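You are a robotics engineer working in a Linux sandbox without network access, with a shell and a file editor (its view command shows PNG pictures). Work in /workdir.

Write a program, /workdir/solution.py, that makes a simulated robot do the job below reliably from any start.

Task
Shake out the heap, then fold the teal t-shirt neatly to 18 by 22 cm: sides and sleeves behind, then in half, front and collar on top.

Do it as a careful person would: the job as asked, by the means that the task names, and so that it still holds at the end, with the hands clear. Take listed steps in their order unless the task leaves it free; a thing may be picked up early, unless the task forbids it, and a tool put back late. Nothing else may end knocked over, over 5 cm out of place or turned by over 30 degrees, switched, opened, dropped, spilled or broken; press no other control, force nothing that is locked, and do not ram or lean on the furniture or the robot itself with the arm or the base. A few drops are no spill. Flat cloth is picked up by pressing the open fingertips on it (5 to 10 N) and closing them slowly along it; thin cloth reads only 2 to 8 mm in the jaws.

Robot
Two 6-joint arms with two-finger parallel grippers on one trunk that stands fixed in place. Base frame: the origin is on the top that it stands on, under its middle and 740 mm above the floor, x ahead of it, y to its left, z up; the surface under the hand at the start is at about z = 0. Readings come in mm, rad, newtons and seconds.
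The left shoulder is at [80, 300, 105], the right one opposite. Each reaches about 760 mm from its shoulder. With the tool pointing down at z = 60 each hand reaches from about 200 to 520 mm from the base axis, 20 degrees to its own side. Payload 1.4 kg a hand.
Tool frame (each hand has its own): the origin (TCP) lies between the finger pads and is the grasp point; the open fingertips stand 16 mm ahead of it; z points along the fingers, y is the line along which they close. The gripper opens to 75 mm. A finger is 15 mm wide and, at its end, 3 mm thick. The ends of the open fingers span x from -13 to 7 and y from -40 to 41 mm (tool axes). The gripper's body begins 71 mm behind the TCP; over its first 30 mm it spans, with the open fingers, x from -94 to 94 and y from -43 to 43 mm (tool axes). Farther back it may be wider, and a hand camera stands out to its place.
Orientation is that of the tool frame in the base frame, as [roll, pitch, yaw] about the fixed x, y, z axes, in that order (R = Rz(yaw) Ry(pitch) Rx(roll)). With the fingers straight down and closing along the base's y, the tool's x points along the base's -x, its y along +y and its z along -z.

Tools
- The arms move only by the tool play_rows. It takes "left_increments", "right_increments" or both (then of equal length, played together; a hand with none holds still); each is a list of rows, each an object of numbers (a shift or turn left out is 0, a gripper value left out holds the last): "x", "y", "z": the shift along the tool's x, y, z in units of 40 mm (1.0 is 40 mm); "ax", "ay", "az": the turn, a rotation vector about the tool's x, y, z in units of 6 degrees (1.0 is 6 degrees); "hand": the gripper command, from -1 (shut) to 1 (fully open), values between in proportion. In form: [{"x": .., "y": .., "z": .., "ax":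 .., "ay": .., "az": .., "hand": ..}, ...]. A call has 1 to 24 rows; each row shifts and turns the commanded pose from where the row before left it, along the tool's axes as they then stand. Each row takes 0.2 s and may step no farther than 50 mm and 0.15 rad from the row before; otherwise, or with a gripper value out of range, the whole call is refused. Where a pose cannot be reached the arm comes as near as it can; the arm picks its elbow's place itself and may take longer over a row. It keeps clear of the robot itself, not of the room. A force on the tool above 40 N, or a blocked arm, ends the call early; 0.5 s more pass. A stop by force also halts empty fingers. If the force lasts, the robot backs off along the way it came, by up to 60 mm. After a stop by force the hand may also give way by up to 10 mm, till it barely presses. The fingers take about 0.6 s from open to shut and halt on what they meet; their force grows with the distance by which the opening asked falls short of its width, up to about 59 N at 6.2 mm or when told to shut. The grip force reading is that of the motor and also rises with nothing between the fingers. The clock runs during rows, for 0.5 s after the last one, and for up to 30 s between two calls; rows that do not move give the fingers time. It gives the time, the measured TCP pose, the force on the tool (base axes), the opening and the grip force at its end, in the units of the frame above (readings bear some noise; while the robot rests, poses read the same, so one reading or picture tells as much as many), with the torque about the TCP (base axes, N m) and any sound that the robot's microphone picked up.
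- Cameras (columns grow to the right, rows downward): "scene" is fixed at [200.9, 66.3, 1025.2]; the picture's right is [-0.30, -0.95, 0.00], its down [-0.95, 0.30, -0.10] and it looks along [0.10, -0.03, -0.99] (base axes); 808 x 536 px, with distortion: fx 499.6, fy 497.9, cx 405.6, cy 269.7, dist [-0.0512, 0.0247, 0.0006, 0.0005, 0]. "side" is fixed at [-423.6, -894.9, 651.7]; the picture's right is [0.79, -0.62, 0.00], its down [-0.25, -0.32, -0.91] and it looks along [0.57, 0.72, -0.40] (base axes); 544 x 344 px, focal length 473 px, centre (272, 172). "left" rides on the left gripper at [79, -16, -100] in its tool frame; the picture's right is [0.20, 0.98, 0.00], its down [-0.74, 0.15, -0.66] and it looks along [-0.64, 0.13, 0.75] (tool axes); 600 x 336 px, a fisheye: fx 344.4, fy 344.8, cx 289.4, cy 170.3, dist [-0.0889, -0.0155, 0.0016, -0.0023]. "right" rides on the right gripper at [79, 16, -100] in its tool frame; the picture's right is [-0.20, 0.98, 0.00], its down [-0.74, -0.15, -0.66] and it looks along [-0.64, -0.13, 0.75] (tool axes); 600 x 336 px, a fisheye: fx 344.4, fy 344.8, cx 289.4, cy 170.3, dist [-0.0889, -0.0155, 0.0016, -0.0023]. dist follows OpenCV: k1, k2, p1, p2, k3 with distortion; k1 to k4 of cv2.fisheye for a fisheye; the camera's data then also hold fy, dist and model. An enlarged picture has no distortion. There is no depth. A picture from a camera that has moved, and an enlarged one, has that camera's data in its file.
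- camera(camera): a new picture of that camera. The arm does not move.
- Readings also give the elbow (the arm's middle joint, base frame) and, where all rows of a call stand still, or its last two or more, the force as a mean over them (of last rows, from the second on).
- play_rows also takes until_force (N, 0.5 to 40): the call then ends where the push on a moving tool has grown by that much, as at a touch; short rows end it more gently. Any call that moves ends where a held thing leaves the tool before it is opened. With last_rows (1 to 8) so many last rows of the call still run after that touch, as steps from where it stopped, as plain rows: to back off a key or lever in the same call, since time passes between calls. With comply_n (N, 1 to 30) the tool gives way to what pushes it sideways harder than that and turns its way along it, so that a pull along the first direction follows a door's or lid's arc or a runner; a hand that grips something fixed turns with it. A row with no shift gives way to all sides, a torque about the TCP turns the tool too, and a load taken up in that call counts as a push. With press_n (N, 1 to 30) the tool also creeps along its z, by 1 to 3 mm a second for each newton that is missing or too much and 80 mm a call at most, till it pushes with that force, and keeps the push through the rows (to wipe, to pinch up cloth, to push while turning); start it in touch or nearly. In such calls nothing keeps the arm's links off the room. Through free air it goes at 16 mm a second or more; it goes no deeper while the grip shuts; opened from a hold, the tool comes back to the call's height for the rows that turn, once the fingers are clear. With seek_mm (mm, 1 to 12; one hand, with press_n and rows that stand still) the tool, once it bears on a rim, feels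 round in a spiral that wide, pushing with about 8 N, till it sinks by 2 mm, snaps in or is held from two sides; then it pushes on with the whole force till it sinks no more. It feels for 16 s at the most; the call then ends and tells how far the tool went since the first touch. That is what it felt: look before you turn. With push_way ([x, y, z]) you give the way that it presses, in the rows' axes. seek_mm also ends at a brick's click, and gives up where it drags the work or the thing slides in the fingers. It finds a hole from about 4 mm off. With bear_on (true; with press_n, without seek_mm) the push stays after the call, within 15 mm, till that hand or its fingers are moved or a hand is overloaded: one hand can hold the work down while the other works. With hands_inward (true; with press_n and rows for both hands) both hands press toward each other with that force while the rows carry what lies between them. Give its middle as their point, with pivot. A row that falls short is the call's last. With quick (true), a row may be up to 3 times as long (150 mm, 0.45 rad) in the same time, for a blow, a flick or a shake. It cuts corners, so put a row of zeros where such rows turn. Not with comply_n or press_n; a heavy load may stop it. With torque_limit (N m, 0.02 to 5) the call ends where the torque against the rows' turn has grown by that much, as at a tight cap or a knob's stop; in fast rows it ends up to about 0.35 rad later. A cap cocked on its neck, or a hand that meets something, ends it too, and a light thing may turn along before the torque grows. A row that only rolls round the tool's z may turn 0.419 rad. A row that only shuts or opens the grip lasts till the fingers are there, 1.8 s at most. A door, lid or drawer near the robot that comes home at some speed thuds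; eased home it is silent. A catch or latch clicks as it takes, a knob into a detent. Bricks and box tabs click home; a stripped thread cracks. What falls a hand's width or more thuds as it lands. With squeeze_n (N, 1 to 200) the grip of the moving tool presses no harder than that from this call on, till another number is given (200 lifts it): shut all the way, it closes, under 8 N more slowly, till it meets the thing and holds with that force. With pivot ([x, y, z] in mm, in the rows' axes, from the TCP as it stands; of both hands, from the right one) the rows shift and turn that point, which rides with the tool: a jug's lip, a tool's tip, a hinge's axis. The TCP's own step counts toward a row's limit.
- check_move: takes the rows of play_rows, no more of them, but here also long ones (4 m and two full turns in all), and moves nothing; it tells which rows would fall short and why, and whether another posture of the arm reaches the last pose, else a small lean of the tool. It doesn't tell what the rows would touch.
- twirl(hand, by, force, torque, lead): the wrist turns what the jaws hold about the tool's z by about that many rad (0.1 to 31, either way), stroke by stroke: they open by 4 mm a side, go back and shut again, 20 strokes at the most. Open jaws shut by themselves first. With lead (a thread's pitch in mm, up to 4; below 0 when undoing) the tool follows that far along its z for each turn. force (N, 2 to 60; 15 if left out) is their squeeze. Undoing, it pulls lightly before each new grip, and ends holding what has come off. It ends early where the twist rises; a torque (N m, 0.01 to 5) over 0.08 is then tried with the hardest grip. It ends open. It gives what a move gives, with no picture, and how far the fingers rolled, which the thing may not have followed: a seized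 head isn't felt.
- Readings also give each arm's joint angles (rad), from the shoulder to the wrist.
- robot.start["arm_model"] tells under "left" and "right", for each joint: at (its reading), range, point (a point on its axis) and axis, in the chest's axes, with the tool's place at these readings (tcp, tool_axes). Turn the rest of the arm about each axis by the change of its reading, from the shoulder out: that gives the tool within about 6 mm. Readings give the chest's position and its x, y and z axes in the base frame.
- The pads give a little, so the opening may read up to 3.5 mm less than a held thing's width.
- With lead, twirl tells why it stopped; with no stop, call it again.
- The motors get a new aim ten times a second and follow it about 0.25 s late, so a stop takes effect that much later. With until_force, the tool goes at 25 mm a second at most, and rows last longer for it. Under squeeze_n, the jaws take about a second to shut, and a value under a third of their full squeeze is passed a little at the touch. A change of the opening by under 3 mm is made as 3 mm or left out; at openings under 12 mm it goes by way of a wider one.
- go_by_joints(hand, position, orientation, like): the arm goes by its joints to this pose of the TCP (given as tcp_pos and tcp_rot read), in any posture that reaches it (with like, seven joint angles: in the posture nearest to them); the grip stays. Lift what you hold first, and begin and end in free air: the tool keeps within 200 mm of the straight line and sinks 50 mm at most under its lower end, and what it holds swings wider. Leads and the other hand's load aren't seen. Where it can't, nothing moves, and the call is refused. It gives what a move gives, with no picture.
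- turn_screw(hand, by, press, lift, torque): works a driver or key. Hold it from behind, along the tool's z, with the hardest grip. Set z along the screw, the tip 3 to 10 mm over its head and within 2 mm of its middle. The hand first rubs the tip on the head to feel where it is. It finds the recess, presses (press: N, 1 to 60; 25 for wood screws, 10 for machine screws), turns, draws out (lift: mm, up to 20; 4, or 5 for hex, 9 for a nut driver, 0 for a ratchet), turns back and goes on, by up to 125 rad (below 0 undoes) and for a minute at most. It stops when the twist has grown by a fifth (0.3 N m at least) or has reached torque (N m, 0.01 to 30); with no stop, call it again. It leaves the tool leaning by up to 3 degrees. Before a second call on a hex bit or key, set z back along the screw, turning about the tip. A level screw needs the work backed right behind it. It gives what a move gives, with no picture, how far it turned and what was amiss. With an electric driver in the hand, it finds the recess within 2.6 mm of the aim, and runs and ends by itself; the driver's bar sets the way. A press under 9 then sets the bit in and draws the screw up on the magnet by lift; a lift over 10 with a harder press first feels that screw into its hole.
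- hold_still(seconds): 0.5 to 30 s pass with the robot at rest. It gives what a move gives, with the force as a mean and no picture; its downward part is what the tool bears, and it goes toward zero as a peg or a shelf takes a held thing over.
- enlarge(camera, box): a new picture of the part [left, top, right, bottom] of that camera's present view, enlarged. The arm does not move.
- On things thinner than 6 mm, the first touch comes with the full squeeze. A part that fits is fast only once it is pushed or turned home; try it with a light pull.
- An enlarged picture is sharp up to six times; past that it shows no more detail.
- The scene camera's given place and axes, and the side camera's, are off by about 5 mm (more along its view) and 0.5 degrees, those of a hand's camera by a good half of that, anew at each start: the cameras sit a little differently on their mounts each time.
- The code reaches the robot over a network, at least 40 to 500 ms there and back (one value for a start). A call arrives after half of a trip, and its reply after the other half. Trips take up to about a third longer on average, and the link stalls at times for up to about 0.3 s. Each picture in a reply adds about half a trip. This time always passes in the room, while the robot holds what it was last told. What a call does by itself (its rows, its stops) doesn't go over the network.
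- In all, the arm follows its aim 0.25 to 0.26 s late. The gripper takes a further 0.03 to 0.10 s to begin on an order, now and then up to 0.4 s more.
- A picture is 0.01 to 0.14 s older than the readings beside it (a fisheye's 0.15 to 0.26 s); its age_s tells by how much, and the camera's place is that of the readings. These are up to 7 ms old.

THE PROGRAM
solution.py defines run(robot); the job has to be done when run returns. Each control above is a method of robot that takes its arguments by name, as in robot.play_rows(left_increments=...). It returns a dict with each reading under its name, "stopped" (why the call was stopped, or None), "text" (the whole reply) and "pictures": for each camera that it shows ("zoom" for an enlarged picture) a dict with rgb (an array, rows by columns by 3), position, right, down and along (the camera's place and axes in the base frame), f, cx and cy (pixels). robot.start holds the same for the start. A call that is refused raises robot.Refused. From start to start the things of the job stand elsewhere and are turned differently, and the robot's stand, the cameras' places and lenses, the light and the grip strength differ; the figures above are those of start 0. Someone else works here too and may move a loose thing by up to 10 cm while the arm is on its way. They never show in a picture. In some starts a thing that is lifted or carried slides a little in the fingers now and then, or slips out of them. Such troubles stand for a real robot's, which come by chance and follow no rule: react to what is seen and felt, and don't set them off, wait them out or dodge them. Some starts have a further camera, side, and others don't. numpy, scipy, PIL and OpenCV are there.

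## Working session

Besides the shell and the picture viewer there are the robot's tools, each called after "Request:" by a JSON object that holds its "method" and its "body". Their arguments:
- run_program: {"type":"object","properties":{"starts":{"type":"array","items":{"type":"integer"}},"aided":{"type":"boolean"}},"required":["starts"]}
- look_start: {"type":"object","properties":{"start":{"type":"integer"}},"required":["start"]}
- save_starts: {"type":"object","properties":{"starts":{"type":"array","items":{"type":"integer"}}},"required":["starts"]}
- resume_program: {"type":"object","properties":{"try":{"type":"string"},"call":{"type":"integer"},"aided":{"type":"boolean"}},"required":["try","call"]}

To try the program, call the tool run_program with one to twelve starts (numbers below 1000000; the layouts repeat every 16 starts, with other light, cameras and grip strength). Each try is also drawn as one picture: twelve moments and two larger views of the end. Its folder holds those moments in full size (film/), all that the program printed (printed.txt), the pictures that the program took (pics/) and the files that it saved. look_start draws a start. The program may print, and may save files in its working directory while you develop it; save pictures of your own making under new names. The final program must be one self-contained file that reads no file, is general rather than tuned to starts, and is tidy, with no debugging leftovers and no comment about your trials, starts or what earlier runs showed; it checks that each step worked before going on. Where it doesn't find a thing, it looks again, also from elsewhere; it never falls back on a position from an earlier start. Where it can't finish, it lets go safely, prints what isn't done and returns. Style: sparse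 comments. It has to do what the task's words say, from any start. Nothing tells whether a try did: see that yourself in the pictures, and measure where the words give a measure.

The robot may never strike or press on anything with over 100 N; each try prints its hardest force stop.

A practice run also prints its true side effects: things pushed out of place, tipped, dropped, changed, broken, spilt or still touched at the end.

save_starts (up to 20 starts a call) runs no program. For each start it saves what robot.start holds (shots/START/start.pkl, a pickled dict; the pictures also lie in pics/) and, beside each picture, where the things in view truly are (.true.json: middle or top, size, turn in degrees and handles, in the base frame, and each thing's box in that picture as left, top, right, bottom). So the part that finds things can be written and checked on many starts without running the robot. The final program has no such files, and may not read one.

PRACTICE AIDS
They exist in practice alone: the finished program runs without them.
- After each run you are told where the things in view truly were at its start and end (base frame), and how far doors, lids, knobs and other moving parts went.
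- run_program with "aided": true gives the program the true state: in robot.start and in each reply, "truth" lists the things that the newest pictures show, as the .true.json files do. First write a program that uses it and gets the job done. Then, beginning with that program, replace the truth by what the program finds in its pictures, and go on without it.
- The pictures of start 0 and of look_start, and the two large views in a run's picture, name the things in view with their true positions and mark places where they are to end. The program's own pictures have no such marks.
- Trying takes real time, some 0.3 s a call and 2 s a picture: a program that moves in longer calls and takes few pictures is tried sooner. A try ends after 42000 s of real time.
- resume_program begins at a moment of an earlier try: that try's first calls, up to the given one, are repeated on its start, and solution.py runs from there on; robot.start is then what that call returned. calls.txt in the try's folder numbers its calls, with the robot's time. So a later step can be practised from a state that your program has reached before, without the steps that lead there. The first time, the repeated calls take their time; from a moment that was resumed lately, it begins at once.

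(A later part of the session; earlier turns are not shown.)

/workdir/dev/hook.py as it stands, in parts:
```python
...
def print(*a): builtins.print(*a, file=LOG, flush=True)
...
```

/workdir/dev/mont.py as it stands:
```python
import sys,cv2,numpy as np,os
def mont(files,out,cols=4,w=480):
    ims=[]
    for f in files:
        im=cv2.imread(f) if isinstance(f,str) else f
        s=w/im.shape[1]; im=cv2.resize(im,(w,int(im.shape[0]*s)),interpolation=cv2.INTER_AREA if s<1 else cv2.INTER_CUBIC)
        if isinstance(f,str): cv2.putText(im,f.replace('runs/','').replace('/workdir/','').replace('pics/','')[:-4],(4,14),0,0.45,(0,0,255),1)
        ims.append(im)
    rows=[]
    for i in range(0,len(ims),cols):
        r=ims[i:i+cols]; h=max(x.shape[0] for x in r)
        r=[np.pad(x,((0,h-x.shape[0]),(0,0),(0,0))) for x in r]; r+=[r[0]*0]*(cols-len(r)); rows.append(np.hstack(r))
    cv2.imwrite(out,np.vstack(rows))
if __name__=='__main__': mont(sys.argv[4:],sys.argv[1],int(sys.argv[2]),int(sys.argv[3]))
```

View /tmp/b.png

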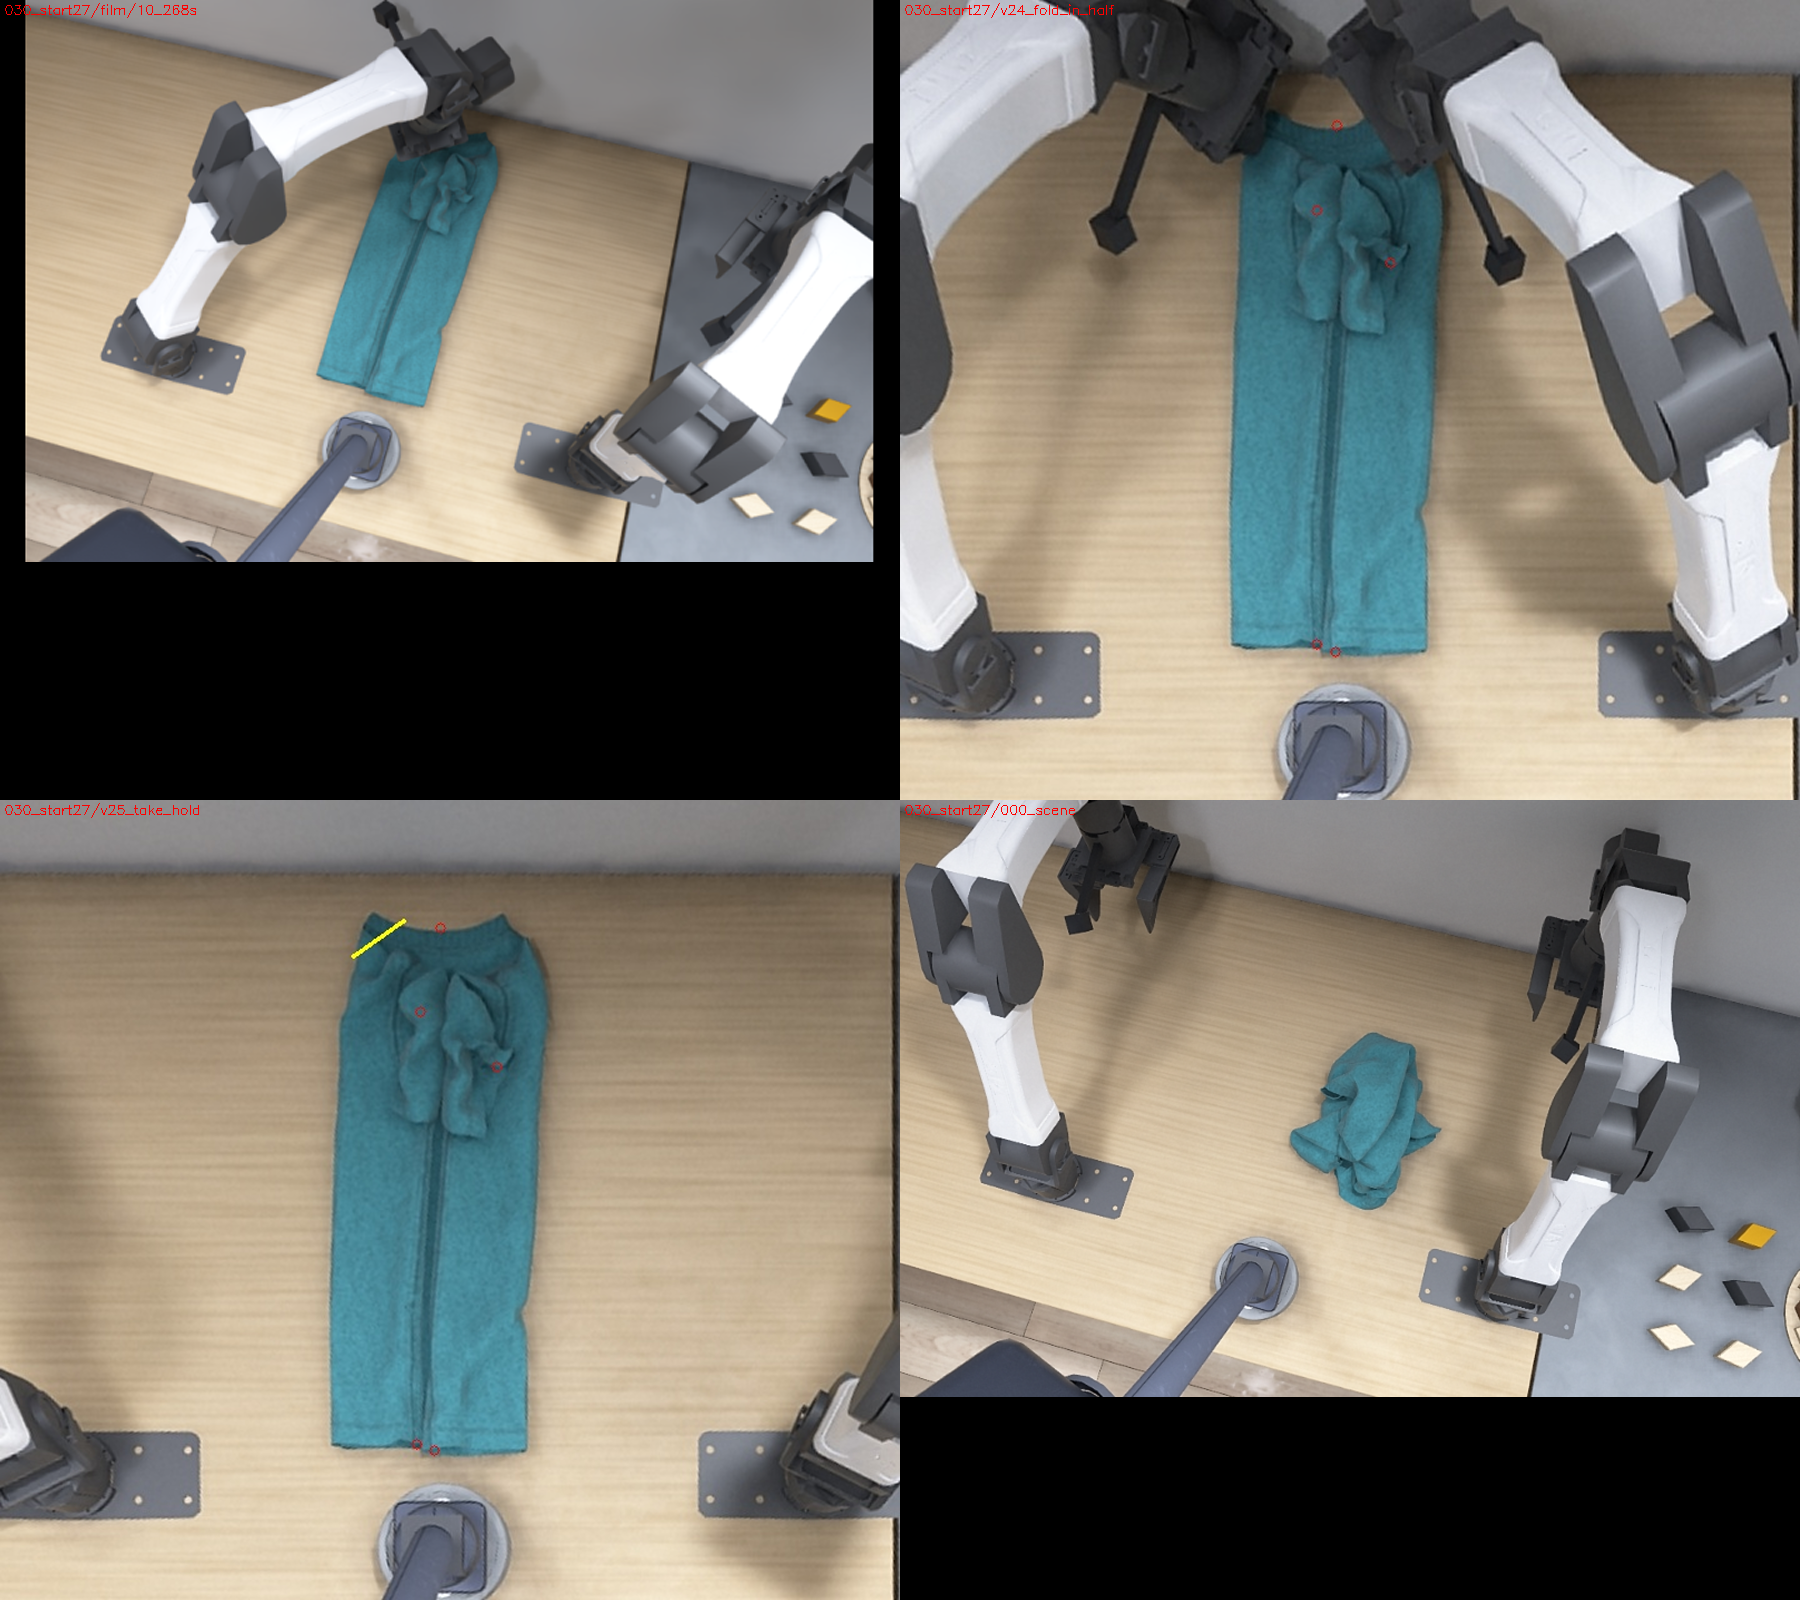

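```bash
cd /workdir && ls runs/030_start{20,25,16,17,23,31,29}/film | tr '\n' ' '; python3 dev/top.py /tmp/a.png 4 runs/030_start20/v1[012]*.pkl runs/030_start25/v13*.pkl runs/030_start29/v1[789]*.pkl runs/030_start16/v13*.pkl runs/030_start30/v1[78]*.pkl runs/030_start27/v{09,20}*.pkl; python3 -c "
import cv2; im=cv2.imread('/tmp/a.png'); cv2.imwrite('/tmp/a.png',cv2.resize(im,None,fx=.85,fy=.85,interpolation=cv2.INTER_AREA))"; for s in 20 29 30; do echo == $s; sed -n '/_fold_side /,/_fold_in_half/p' runs/030_start$s/log.txt | grep -v "frame" | cut -c1-200 | head -34; done
```

```text
runs/030_start16/film: 00_0s.png 01_13s.png 02_27s.png 03_46s.png 04_58s.png 05_77s.png 06_100s.png 07_105s.png 08_117s.png 09_134s.png 10_141s.png 11_155s.png  runs/030_start17/film: 00_0s.png 01_12s.png 02_29s.png 03_48s.png 04_58s.png 05_67s.png 06_85s.png 07_90s.png 08_101s.png 09_113s.png 10_120s.png 11_132s.png  runs/030_start20/film: 00_0s.png 01_16s.png 02_37s.png 03_57s.png 04_75s.png 05_89s.png 06_110s.png 07_117s.png 08_136s.png 09_151s.png 10_162s.png 11_172s.png  runs/030_start23/film: 00_0s.png 01_15s.png 02_33s.png 03_48s.png 04_60s.png 05_72s.png 06_92s.png 07_98s.png 08_110s.png 09_123s.png 10_131s.png 11_139s.png  runs/030_start25/film: 00_0s.png 01_14s.png 02_33s.png 03_51s.png 04_66s.png 05_79s.png 06_98s.png 07_105s.png 08_122s.png 09_134s.png 10_141s.png 11_149s.png  runs/030_start29/film: 00_0s.png 01_30s.png 02_53s.png 03_70s.png 04_101s.png 05_136s.png 06_169s.png 07_200s.png 08_231s.png 09_247s.png 10_283s.png 11_293s.png  runs/030_start31/film: 00_0s.png 01_12s.png 02_30s.png 03_49s.png 04_61s.png 05_79s.png 06_101s.png 07_105s.png 08_116s.png 09_128s.png 10_134s.png 11_142s.png == 20
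#48    v10_fold_side area 130125 print 0 open 0.9 top 33.0 [[73, -155, 2], [78, 146, 2], [433, 168, 1], [352, -143, 8], [497, -9, 2]]
   side left [150. 150. 150. 152. 152. 154. 155. 156. 156. 158. 189. 194. 200. 207. 190. 143.]
   side right [153. 149. 150. 152. 152. 153. 153. 154. 155. 157. 188. 178. 167. 161. 141. 108.]
   sidefold 17 False [('left', 299, 181, 26), ('right', 45, 135, 47)]
    pinch left [384.27 185.2 ] closing 48 fingers [ 0.15 -0.16 -0.98]
    pinch right [128.33 139.81] closing 90 fingers [-0.29 -0.08 -0.95]
#51 [121.0|4464] grasp l [379 192  60] e[-5  7  0] F[-3  0  0] o35.6 f0 t-0 | r [135 129  57] e[  6 -11  -3] F[-1 -6 -2] o35.6 f0 t2
#53 [123.0|4495] grasp l [386 184   5] e[ 3  4 12] F[1 0 9] o35.6 f0 t0 | r [121 135   7] e[ 1 -6 14] F[-1 -6  4] o35.6 f0 t-4
#54 [124.7|4576] grasp l [385 183   5] e[ 2  2 12] F[0 0 5] o2.3 f55 t-0 | r [119 135   8] e[-1 -6 20] F[ 0 -4  6] o3.0 f55 t-4
#55 [127.4|4705] fold_side l [376  22  26] e[-3  4  1] F[-3  4  0] o2.3 f55 t5 | r [119  46  24] e[ 1  1 -4] F[1 2 1] o2.6 f56 t42
#56 [135.7|4975] fold_side l [287 414 162] e[-3  4 -3] F[-2 -2 -1] o74.6 f0 t0 | r [ 291 -405  164] e[ 1  5 -1] F[-3  2 -2] o74.6 f0 t0
#57    v11_fold_side area 95762 print 0 open 0.67 top 51.0 [[66, -149, 2], [72, 26, 17], [426, 17, 21], [348, -137, 8], [493, -3, 2]]
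   side left [77. 76. 77. 78. 77. 78. 79. 79. 79. 78. 77. 77. 76. 76. 77. 73. 69.]
   sidefold 17 False [('right', 305, 158, 62), ('left', 45, 135, 47)]
    pinch right [ 372.05 -171.25] closing 129 fingers [ 0.16  0.15 -0.98]
    pinch left [ 112.51 -137.23] closing 87 fingers [-0.29  0.1  -0.95]
#60 [140.2|4992] grasp l [ 115 -136   63] e[2 1 3] F[-3  5 -1] o35.6 f0 t-2 | r [ 367 -174   62] e[-5 -3  2] F[-2 -1  0] o35.6 f0 t0
#62 [142.3|5021] grasp l [ 112 -138   12] e[ 2 -1 19] F[0 3 3] o35.6 f0 t3 | r [ 375 -171    4] e[ 3  0 11] F[1 0 8] o35.6 f0 t0
#63 [144.4|5102] grasp l [ 112 -141   10] e[ 2 -4 18] F[0 1 5] o2.3 f55 t3 | r [ 374 -167    5] e[ 2  4 12] F[1 1 7] o2.3 f55 t1
#64 [147.0|5188] fold_side l [116 -46  26] e[ 3 -3 -2] F[ 1 -1  0] o2.0 f55 t-42 | r [371 -68  27] e[-3 -3  2] F[-2 -1  0] o2.3 f55 t-5
#65 [151.0|5265] fold_side l [289 406 165] e[-1 -4  0] F[-1 -2 -2] o74.9 f0 t-0 | r [ 294 -412  163] e[ 4 -2 -2] F[0 0 0] o74.9 f0 t-0
#66    v12_fold_in_half area 73155 print 2 open 0.52 top 51.0 [[77, -33, 19], [75, 25, 17], [426, 15, 21], [360, -103, 24], [492, -4, 2]]
== 29
#88    v17_fold_side area 127337 print 0 open 0.87 top 33.0 [[87, -144, 2], [103, 158, 17], [355, 165, 1], [375, -119, 1], [486, 4, 2]]
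   side left [150. 143. 148. 150. 150. 151. 153. 155. 156. 171. 189. 192. 185. 168. 154. 124.]
   side right [145. 143. 145. 147. 151. 153. 155. 157. 158. 159. 185. 182. 179. 175. 171. 128.]
   sidefold 17 False [('left', 296, 176, 32), ('right', 45, 129, 41)]
    pinch left [373.62 193.03] closing 48 fingers [ 0.16 -0.15 -0.98]
    pinch right [121.14 144.1 ] closing 91 fingers [-0.29 -0.08 -0.95]
#91 [182.0|6194] grasp l [372 195  62] e[-2  2  2] F[-3  2 -1] o35.6 f0 t-0 | r [124 139  60] e[ 3 -5  0] F[-2 -6 -1] o35.9 f0 t2
#93 [183.4|6219] grasp l [378 192   7] e[ 5  0 14] F[0 1 9] o35.6 f0 t-0 | r [118 143   6] e[ 1 -2 13] F[ 0 -2  4] o35.9 f0 t-4
#94 [189.2|6396] grasp l [375 188   7] e[ 2 -4 14] F[ 0 -2  9] o1.8 f54 t-1 | r [117 142   5] e[-1 -2 18] F[2 1 6] o4.7 f12 t-4
#95 [191.8|6468] fold_side l [368  39  30] e[-4  2  5] F[-1  1  1] o1.8 f53 t5 | r [119  51  26] e[ 3  2 -2] F[ 2  2 -1] o4.4 f9 t43
#96 [199.8|6650] fold_side l [289 410 163] e[-1  0 -2] F[-2 -2 -3] o74.9 f0 t1 | r [ 290 -408  164] e[ 0  2 -1] F[-1  1 -2] o74.9 f0 t1
#97    v18_fold_side area 99032 print 0 open 0.68 top 44.0 [[82, -142, 2], [104, 9, 21], [371, 80, 36], [374, -118, 1], [481, 10, 2]]
   side left [ 73.  73.  72.  73.  72.  69.  71.  77.  81.  85.  89.  93.  95.  97.  99. 101.]
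   sidefold 17 False [('right', 303, 167, 29), ('left', 45, 128, 40)]
    pinch right [ 369.4  -168.98] closing 131 fingers [ 0.16  0.15 -0.98]
    pinch left [ 111.04 -127.03] closing 89 fingers [-0.29  0.09 -0.95]
#100 [202.8|6665] grasp l [ 113 -124   65] e[2 3 5] F[-2  5 -1] o35.9 f0 t-0 | r [ 366 -174   61] e[-4 -5  1] F[-2 -2  1] o35.9 f0 t1
#102 [204.2|6689] grasp l [ 109 -130   14] e[ 0 -2 21] F[ 4 -4  7] o35.9 f0 t3 | r [ 372 -167    5] e[ 4  0 12] F[ 0 -2  8] o35.9 f0 t0
#103 [206.1|6755] grasp l [ 108 -130   12] e[ 0 -3 19] F[1 0 5] o3.1 f53 t3 | r [ 371 -162    5] e[ 2  4 12] F[0 0 7] o2.6 f53 t1
#104 [208.5|6842] fold_side l [110 -35  30] e[ 2 -3  2] F[ 1 -2  0] o3.1 f53 t-43 | r [364 -22  29] e[-4 -2  4] F[-3 -4 -2] o2.6 f53 t-5
#105 [211.9|6927] fold_side l [289 410 166] e[-1  0  1] F[-2 -1 -2] o74.9 f0 t-0 | r [ 292 -410  165] e[2 0 0] F[-2  1 -2] o74.9 f0 t-0
#106    v19_fold_in_half area 72359 print 0 open 0.51 top 52.0 [[79, -56, 22], [111, 60, 26], [369, 82, 37], [384, -63, 20], [478, 7, 2]]
== 30
#90    v17_fold_side area 127895 print 0 open 0.86 top 27.0 [[67, -150, 2], [80, 164, 12], [341, 160, 1], [349, -121, 1], [482, 0, 2]]
   side left [156. 146. 149. 152. 155. 157. 160. 161. 162. 163. 174. 175. 179. 174. 154. 117.]
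   side right [146. 148. 152. 154. 155. 157. 156. 156. 156. 158. 189. 178. 171. 167. 158. 122.]
   sidefold 17 False [('left', 296, 162, 47), ('right', 45, 138, 44)]
    pinch left [369.15 174.08] closing 48 fingers [ 0.16 -0.15 -0.98]
    pinch right [117.7  148.93] closing 91 fingers [-0.29 -0.08 -0.95]
#93 [221.9|7050] grasp l [366 178  60] e[-3  4  0] F[-2  1  0] o36.0 f0 t-1 | r [120 146  60] e[ 2 -3  0] F[-2 -7 -3] o36.0 f0 t2
#95 [224.0|7072] grasp l [373 172   7] e[ 4  0 14] F[ 0  1 11] o36.0 f0 t-0 | r [117 148  14] e[ 2 -1 21] F[ 1 -4  6] o36.0 f0 t-3
#96 [225.5|7114] grasp l [371 167   7] e[ 3 -4 14] F[ 0 -1  7] o1.9 f60 t-1 | r [115 146  15] e[ 0 -3 22] F[ 0 -1  6] o1.6 f61 t-4
#97 [228.4|7208] fold_side l [365  50  28] e[-2  2  3] F[-3  4  0] o1.9 f60 t5 | r [116  48  24] e[ 2 -1 -4] F[ 1  2 -1] o1.6 f61 t42
#98 [232.2|7290] fold_side l [290 410 165] e[0 0 0] F[-1  0 -2] o75.0 f0 t1 | r [ 291 -407  165] e[1 3 0] F[-2  2 -2] o75.0 f0 t1
#99    v18_fold_side area 107464 print 0 open 0.73 top 32.0 [[63, -145, 2], [72, 55, 30], [345, 75, 28], [349, -121, 1], [482, -1, 2]]
   side left [102. 103. 105. 107. 109. 111. 111. 110. 109. 107. 106. 104.  99.  96.  89.  79.]
setback: the left side is not folded straight
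#101 [235.6|7306] let_go l [290 410 165] e[0 0 0] F[ 0  0 -1] o75.0 f0 t0 | r [ 292 -408  166] e[2 2 1] F[-1  1 -1] o75.0 f0 t0
#102    v19_take_hold area 107461 print 0 open 0.73 top 32.0 [[63, -145, 2], [72, 55, 30], [345, 75, 28], [349, -121, 1], [482, -1, 2]]
fit 0.8954869 0
    pinch left [ 331.46 -175.68] closing -17 fingers [-0.17 -0.53 -0.83]
#103 [239.7|7324] grasp l [ 336 -171   85] e[4 4 0] F[-4  5 -2] o49.9 f0 t0
#105 [242.0|7359] grasp l [ 337 -189   21] e[ 11 -10  28] F[ 2 -1  7] o49.9 f0 t3
#106 [244.7|7458] grasp l [ 339 -192   21] e[ 12 -13  28] F[2 1 6] o4.6 f60 t4
#107 [249.7|7654] take_tail l [ 261 -196  543] e[1 4 3] F[ 0  2 -1] o4.3 f60 t0
#108 [253.2|7804] take_tail l [284 310  97] e[4 0 2] F[0 0 0] o4.2 f60 t-0
#109    v20_take_tail area 52975 print 0 open 0.37 top 115.0 [[408, 120, 13], [167, -65, 3], [245, -36, 12], [252, 295, 87], [303, 180, 2]]
    pinch right [177.84 -43.01] closing 149 fingers [ 0.  0. -1.]
#110 [256.2|7952] grasp r [179 -47  86] e[ 1 -4  1] F[-1 -4 -2] o40.0 f0 t0
#111 [257.9|8028] grasp r [179 -40   8] e[ 3  2 15] F[-1  0 11] o40.0 f0 t0
#112 [264.1|8263] grasp r [184 -43   8] e[ 8 -2 15] F[1 1 9] o3.3 f16 t-1
#113 [266.2|8336] let_go l [290 411 163] e[ 0  1 -2] F[-2 -2 -2] o75.0 f0 t0
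#114 [271.0|8466] take_tail r [263 199 537] e[ 3 -1 -3] F[-1 -4 -6] o3.1 f14 t0
#115 [274.5|8552] take_tail r [ 283 -312   99] e[ 3 -2  4] F[2 1 1] o3.0 f14 t-0
#116    v21_take_tail area 59599 print 0 open 0.42 top 111.0 [[267, -130, 2], [254, -309, 87], [196, -65, 1], [299, 139, 5], [233, 10, 2]]
    pinch left [298.25 120.4 ] closing -28 fingers [-0. -0. -1.]
#117 [278.2|8657] grasp l [296 123  85] e[-2  2  0] F[-1  2  0] o40.0 f0 t-0
```

View /tmp/a.png

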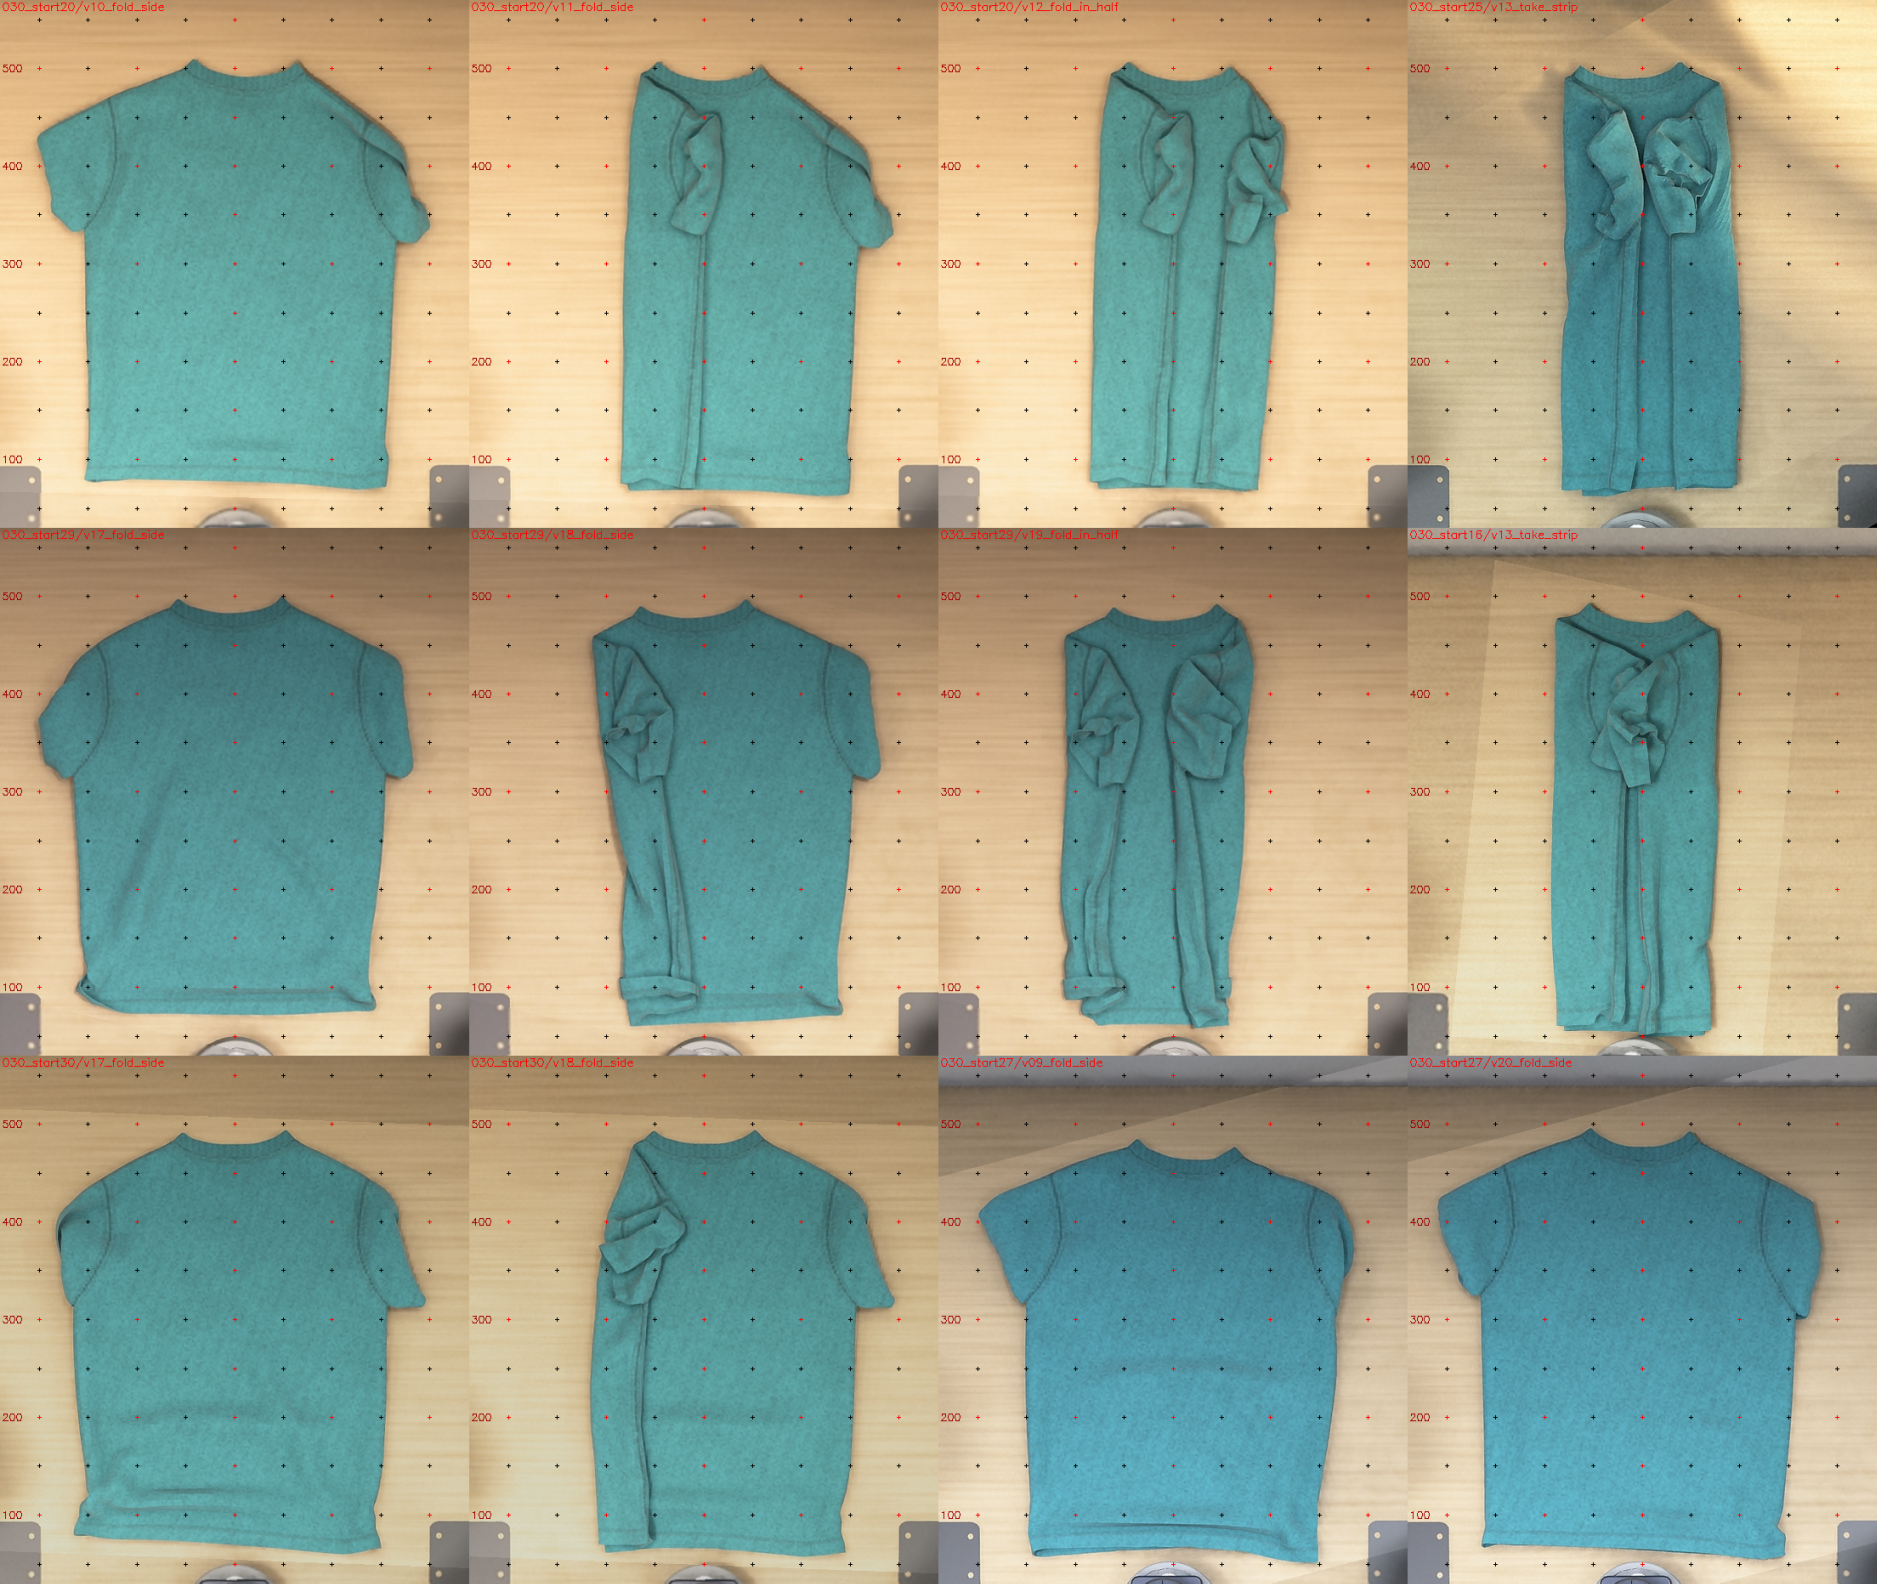

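```bash
cd /workdir && python3 dev/mont.py /tmp/b.png 6 320 runs/030_start66/v0[3-9]*.jpg runs/030_start66/v10*.jpg runs/030_start82/v0[5-9]*.jpg  runs/030_start114/v0[4-9]*.jpg runs/030_start114/v1[0-4]*.jpg; sed -n '/v12_fold_in/,/picked up/p' runs/030_start114/log.txt | cut -c1-250; sed -n '/v06_spr/,/v10_take/p' runs/030_start66/log.txt | cut -c1-220;  sed -n '/v07_take/,/v10_take/p' runs/030_start82/log.txt | cut -c1-220
cat > /tmp/s.py <<'EOF'
import re,glob,numpy as np
def parse(l):
    return {m[0]:(np.array(m[1].split(),float),np.array(m[2].split(),float),np.array(m[3].split(),float),float(m[4]),int(m[6])) for m in re.findall(r'\b([lr]) \[([^\]]*)\] e\[([^\]]*)\] F\[([^\]]*)\] o([-\d.]+) f(\S+) t(-?\d+)',l)}
rows=[]
for f in sorted(glob.glob('/workdir/runs/0[23][0679]_*/log.txt')):
    tag=None; pin={}; prev={}
    for l in open(f):
        m=re.match(r'#\d+ +v\d+_(\w+)',l)
        if m: tag=m[1]; pin={}; prev={}
        m=re.match(r' +pinch (\w)\w+ \[([^\]]*)\] closing (-?\d+)',l)
        if m: pin[m[1]]=(np.array(m[2].split(),float),float(m[3]))
        if '] grasp' in l:
            for k,v in parse(l).items():
                if k in prev and k in pin and prev[k][3]>20 and v[3]<15:
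                    d=np.array([np.cos(np.radians(pin[k][1])),np.sin(np.radians(pin[k][1]))])
                    if tag=='fold_side':
                        out=np.sign(d[1]*pin[k][0][1]); kind='sleeve' if pin[k][0][0]>250 else 'hem'
                        rows.append((kind,f.split('/')[3],k,round(out*(v[0]-prev[k][0])[:2]@d),prev[k][0][2],prev[k][2][2],v[3]))
                prev[k]=v
for kind in('sleeve','hem'):
    r=sorted([x for x in rows if x[0]==kind],key=lambda x:x[3]); print(kind,len(r)); print(' '.join(f"{x[3]}:{x[6]}" for x in r)); print([x for x in r if x[6]<0.3])
EOF
python3 /tmp/s.py
```

```text
#75    v12_fold_in_half area 57473 print 0 open 0.42 top 28.0 [[95, -27, 22], [104, 37, 25], [431, 90, -23], [436, -87, 7], [415, 14, -93]]
frame [ 81.53 -20.41] [1.   0.06] 428.0
   side left [84. 81. 73. 75. 79. 80. 82. 83. 86. 89. 90. 89. 88. 99. 78. 51.]
   side right [ 75.  76.  77.  78.  80.  82.  84.  85.  86.  86.  85.  83.  98.  95.  82. -44.]
#77    v13_take_strip area 57472 print 0 open 0.42 top 28.0 [[95, -27, 22], [104, 37, 25], [431, 90, -23], [436, -87, 7], [415, 14, -93]]
frame [ 81.42 -20.62] [1.   0.07] 428.0
   side left [84. 80. 73. 76. 79. 80. 82. 83. 86. 89. 90. 89. 89. 99. 77. 51.]
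   side right [ 74.  76.  77.  78.  80.  82.  84.  85.  86.  86.  85.  83.  98.  96.  82. -44.]
    pinch left [300.9   70.64] closing 49 fingers [ 0.41 -0.36 -0.84]
    pinch right [310.88 -81.05] closing 139 fingers [ 0.36  0.41 -0.84]
#79 [143.1|5039] grasp l [303  71  65] e[3 0 5] F[ 1 -1  2] o35.6 f0 t-0 | r [314 -82  64] e[ 4 -1  4] F[0 0 2] o35.9 f0 t-0
   ! ['stopped in row 3 (right hand): the force on the tool passed its limit at 40 N (the readings are from after the stop); the commanded pose is now the measured one']
#81 [144.7|5061] grasp l [300  73  16] e[0 0 0] F[ 1 -2 -1] o35.6 f0 t-0 | r [312 -82  23] e[0 0 0] F[-2  0  3] o35.9 f0 t-0
setback: a move ended early: stopped in row 3 (right hand): the force on the tool passed its limit at 40 N (the readings are from after the stop); the commanded pose is now the measured one
#82 [147.3|5125] let_go l [291 410 166] e[1 0 1] F[ 0 -1 -1] o74.8 f0 t-0 | r [ 290 -408  164] e[ 0  2 -1] F[-3  1 -2] o74.8 f0 t0
#83    v14_take_strip area 57015 print 0 open 0.42 top 29.0 [[97, -23, 21], [109, 41, 26], [431, 91, -24], [436, -87, 5], [414, 14, -94]]
frame [ 84.63 -18.06] [1.   0.06] 428.0
   side left [82. 81. 74. 76. 79. 81. 81. 83. 86. 88. 89. 88. 88. 97. 73.]
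   side right [76. 76. 78. 79. 81. 83. 84. 84. 84. 87. 86. 83. 99. 95. 79.]
    pinch left [304.67  71.78] closing 48 fingers [ 0.41 -0.36 -0.84]
    pinch right [313.69 -79.54] closing 138 fingers [ 0.36  0.41 -0.84]
#85 [149.9|5135] grasp l [307  71  70] e[ 2 -1 10] F[ 1  1 -1] o35.6 f0 t-0 | r [316 -79  64] e[2 0 4] F[1 2 1] o35.9 f0 t-0
#87 [151.6|5160] grasp l [314  62  13] e[10 -9 20] F[0 2 5] o35.6 f0 t-0 | r [313 -78  20] e[ 0  1 27] F[-9 -6 25] o35.6 f0 t-0
#88 [153.5|5213] grasp l [314  59  13] e[ 10 -12  20] F[-1  0  4] o1.9 f59 t-1 | r [320 -79  21] e[ 7  0 28] F[-7 -7 22] o0.0 f45 t-2
#89 [155.2|5260] grasp r [313 -78  20] e[ 0 -4 27] F[-10  -7  24] o35.6 f0 t-1
   ! ['stopped in row 2 (right hand): the force on the tool passed its limit at 40 N (the readings are from after the stop); the commanded pose is now the measured one']
#90 [156.6|5300] grasp r [319 -78  23] e[0 0 0] F[0 0 0] o0.0 f0 t-2
setback: a move ended early: stopped in row 2 (right hand): the force on the tool passed its limit at 40 N (the readings are from after the stop); the commanded pose is now the measured one
#91 [159.7|5369] let_go l [293 406 164] e[ 3 -4 -1] F[-3 -2 -3] o74.5 f0 t-4 | r [ 291 -409  162] e[ 1  1 -3] F[-2  1 -1] o75.1 f0 t0
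setback: the folded strip could not be picked up
#38    v06_spread area 44624 print 125 open 0.35 top 89.0 [[230, -119, 2], [316, 172, 11], [333, 197, 61], [346, -183, 29], [311, 78, 34]]
fit 0.9012463 0
#39 [84.1|3557] let_go l [292 412 164] e[ 2  2 -1] F[2 0 0] o75.1 f0 t1 | r [ 289 -412  158] e[-1 -2 -7] F[-1  0 -2] o74.7 f0 t-0
#40    v07_take_hold area 48465 print 662 open 0.35 top 58.0 [[231, -120, 2], [317, 172, 10], [330, 207, 17], [362, -163, 20], [306, 84, 6]]
fit 0.8581015 0
    pinch left [336.11 186.39] closing 30 fingers [ 0. -0. -1.]
    pinch right [ 247.05 -106.86] closing 120 fingers [ 0.  0. -1.]
#41 [87.5|3571] grasp l [330 189  86] e[-6  3  1] F[-2  1  0] o40.0 f0 t-1 | r [ 246 -109   85] e[-1 -2  0] F[-1 -1  0] o39.6 f0 t0
#43 [90.0|3619] grasp l [338 184   6] e[ 2 -2 13] F[-1 -1  9] o40.0 f0 t0 | r [ 249 -104    2] e[3 2 9] F[2 1 8] o39.6 f0 t0
#44 [96.1|3979] grasp l [342 187   5] e[ 6  1 12] F[1 0 6] o3.3 f19 t2 | r [ 248 -103    2] e[2 3 9] F[2 0 6] o2.2 f59 t1
#45 [100.8|4205] lay_by_hem l [330 160 489] e[ 0  2 -1] F[-1 -1 -5] o3.3 f17 t-0 | r [ 325 -157  489] e[-5  1 -1] F[ 0  1 -4] o2.2 f60 t-0
    ? arms apart (-2, 'row', 23, 'balls', 5, 5)
#47 [108.0|4523] lay_by_hem l [ 86 156   8] e[ 2 -3 10] F[ 2 -2  9] o3.0 f17 t5 | r [  84 -157    2] e[0 1 4] F[1 0 1] o2.2 f59 t-4
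#48    v08_lay_by_hem area 39896 print 639 open 0.36 top 47.0 [[102, -204, 6], [340, -16, 5], [76, 179, 1], [299, -112, 13], [141, 65, 7]]
    ? arms apart (0, 'row', 1, 'balls', 5, 5)
#49 [112.8|4674] lay_by_hem l [289 409 165] e[-1 -1  0] F[-2 -2 -2] o75.1 f0 t0 | r [ 287 -414  166] e[-3 -4  1] F[-3  1 -2] o75.1 f0 t-0
#50    v09_lay_by_hem area 51575 print 647 open 0.38 top 48.0 [[115, -209, 5], [340, -16, 5], [87, 193, 3], [299, -112, 12], [141, 65, 7]]
frame [150.22   2.77] [ 0.95 -0.3 ] 193.94169923113404
   side left [121. 118. 112. 103.  93.  80.  64.]
   side right [215. 189. 164. 134. 101.  87.  86.]
flat False
#52    v10_take_hold area 51579 print 652 open 0.38 top 48.0 [[115, -209, 5], [340, -16, 5], [87, 193, 3], [299, -112, 12], [141, 65, 7]]
#44    v07_take_hold area 76988 print 849 open 0.59 top 44.0 [[199, 183, 3], [207, -98, 5], [411, -227, 2], [373, 253, 7], [322, 6, 2]]
fit 0.9289826 0
    pinch left [198.53 163.86] closing 42 fingers [ 0. -0. -1.]
    pinch right [ 196.47 -100.39] closing 132 fingers [ 0.  0. -1.]
#45 [90.9|4116] grasp l [197 164  82] e[-2  0 -3] F[0 1 1] o40.0 f0 t-0 | r [ 192 -114   84] e[ -5 -14  -1] F[ 0 -1  0] o39.8 f0 t-1
#47 [92.4|4146] grasp l [198 164   4] e[-2 -1 11] F[ 1  0 17] o39.8 f0 t-0 | r [ 191 -110    0] e[ -2 -12   7] F[ 2 -1  9] o39.6 f0 t-1
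#48 [98.2|4386] grasp l [190 158   4] e[-9 -7 11] F[-1 -3 16] o4.2 f16 t-3 | r [ 186 -107   -1] e[-7 -9  7] F[0 0 6] o0.0 f45 t0
    ? arms apart (10, 'row', 4, 'balls', 5, 5)
#49 [99.8|4459] grasp r [ 194 -105    3] e[ -3 -10  10] F[ 1  0 10] o39.8 f0 t-6
    ? arms apart (10, 'row', 0, 'balls', 5, 5)
#50 [101.2|4524] grasp r [ 191 -105    1] e[ -5 -11   8] F[-1  0  7] o0.0 f45 t-6
#51 [102.8|4596] grasp r [ 198 -101    0] e[ -2 -10   7] F[ 0  2 12] o39.8 f0 t4
#52 [108.5|4857] grasp r [194 -99   0] e[-6 -7  8] F[ 0  2 10] o2.6 f9 t6
#53 [112.6|5004] lay_by_hem l [324 130 484] e[-6 -4 -6] F[ 0  0 -2] o3.7 f15 t0 | r [ 336 -130  486] e[ 6  4 -4] F[ 0 -1 -1] o2.2 f8 t-2
    ? arms apart (13, 'row', 24, 'balls', 5, 5)
#55 [119.0|5192] lay_by_hem l [ 86 128   7] e[ 2 -7  9] F[ 2 -1 17] o3.7 f14 t-1 | r [  82 -137    5] e[-2 -3  7] F[ 1  2 10] o2.2 f7 t1
#56    v08_lay_by_hem area 80667 print 1686 open 0.73 top 31.0 [[85, 144, 2], [148, -131, 2], [308, -179, 1], [305, 173, 1], [425, -29, -17]]
    ? arms apart (13, 'row', 0, 'balls', 5, 5)
#57 [122.4|5257] lay_by_hem l [286 413 162] e[-4  3 -3] F[-3 -2 -2] o74.8 f0 t1 | r [ 287 -417  172] e[-3 -7  7] F[-4  0 -2] o75.0 f0 t-3
#58    v09_lay_by_hem area 110815 print 7920 open 0.76 top 34.0 [[82, 141, 2], [144, -131, 2], [306, -180, 1], [305, 173, 1], [423, -31, -16]]
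frame [ 75.76 -23.35] [ 1.   -0.01] 428.0
   side left [155. 152. 151. 153. 155. 156. 158. 183. 209. 211. 198. 182. 148.  93.]
   side right [148. 151. 152. 153. 153. 154. 157. 171. 177. 182. 185. 179. 152. 100.]
flat False
#60    v10_take_hold area 110816 print 7920 open 0.76 top 34.0 [[82, 141, 2], [144, -131, 2], [306, -180, 1], [305, 173, 1], [423, -31, -16]]
sleeve 54
-9:2.5 -8:2.0 -8:2.7 -7:2.4 -6:2.0 -6:2.4 -6:2.6 -6:2.0 -5:2.7 -5:2.9 -5:3.1 -5:2.4 -5:1.8 -5:1.9 -4:2.2 -4:1.7 -4:3.1 -4:2.2 -4:2.0 -4:2.8 -4:2.3 -4:1.8 -4:2.0 -4:3.8 -4:3.5 -4:1.5 -4:2.1 -4:2.3 -4:3.0 -4:2.3 -4:2.6 -3:2.2 -3:3.2 -3:1.6 -3:2.0 -3:2.2 -3:3.4 -3:2.2 -2:2.0 -2:1.9 -2:3.0 -2:2.9 -2:1.8 -2:2.3 -1:2.3 -1:1.9 1:2.0 2:2.1 3:2.5 7:0.0 8:0.0 9:0.0 11:0.0 12:0.0
[('sleeve', '030_start27', 'l', 7, np.float64(7.0), np.float64(11.0), 0.0), ('sleeve', '029_start50', 'r', 8, np.float64(7.0), np.float64(10.0), 0.0), ('sleeve', '030_start114', 'r', 9, np.float64(7.0), np.float64(12.0), 0.0), ('sleeve', '030_start114', 'r', 11, np.float64(8.0), np.float64(11.0), 0.0), ('sleeve', '030_start27', 'l', 12, np.float64(6.0), np.float64(12.0), 0.0)]
hem 53
-7:3.7 -6:2.0 -5:2.9 -5:2.1 -4:2.5 -4:2.4 -3:2.6 -2:2.2 -2:2.5 -2:2.2 -2:2.3 -2:2.1 -2:2.5 -2:1.6 -2:2.6 -1:2.2 -1:2.8 -1:2.4 -1:2.4 -1:2.2 -1:2.7 -1:3.1 -1:4.7 -1:2.6 0:2.9 0:2.9 0:3.0 0:2.2 0:3.0 0:0.0 0:3.1 1:4.2 1:3.7 1:2.2 1:3.3 1:1.7 1:1.9 1:3.0 1:2.2 1:3.0 1:1.9 1:2.5 2:2.0 2:2.6 2:1.7 2:2.9 3:2.0 3:3.6 3:2.2 3:2.3 3:2.2 4:2.0 5:1.9
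[('hem', '030_start27', 'l', 0, np.float64(11.0), np.float64(1.0), 0.0)]
```

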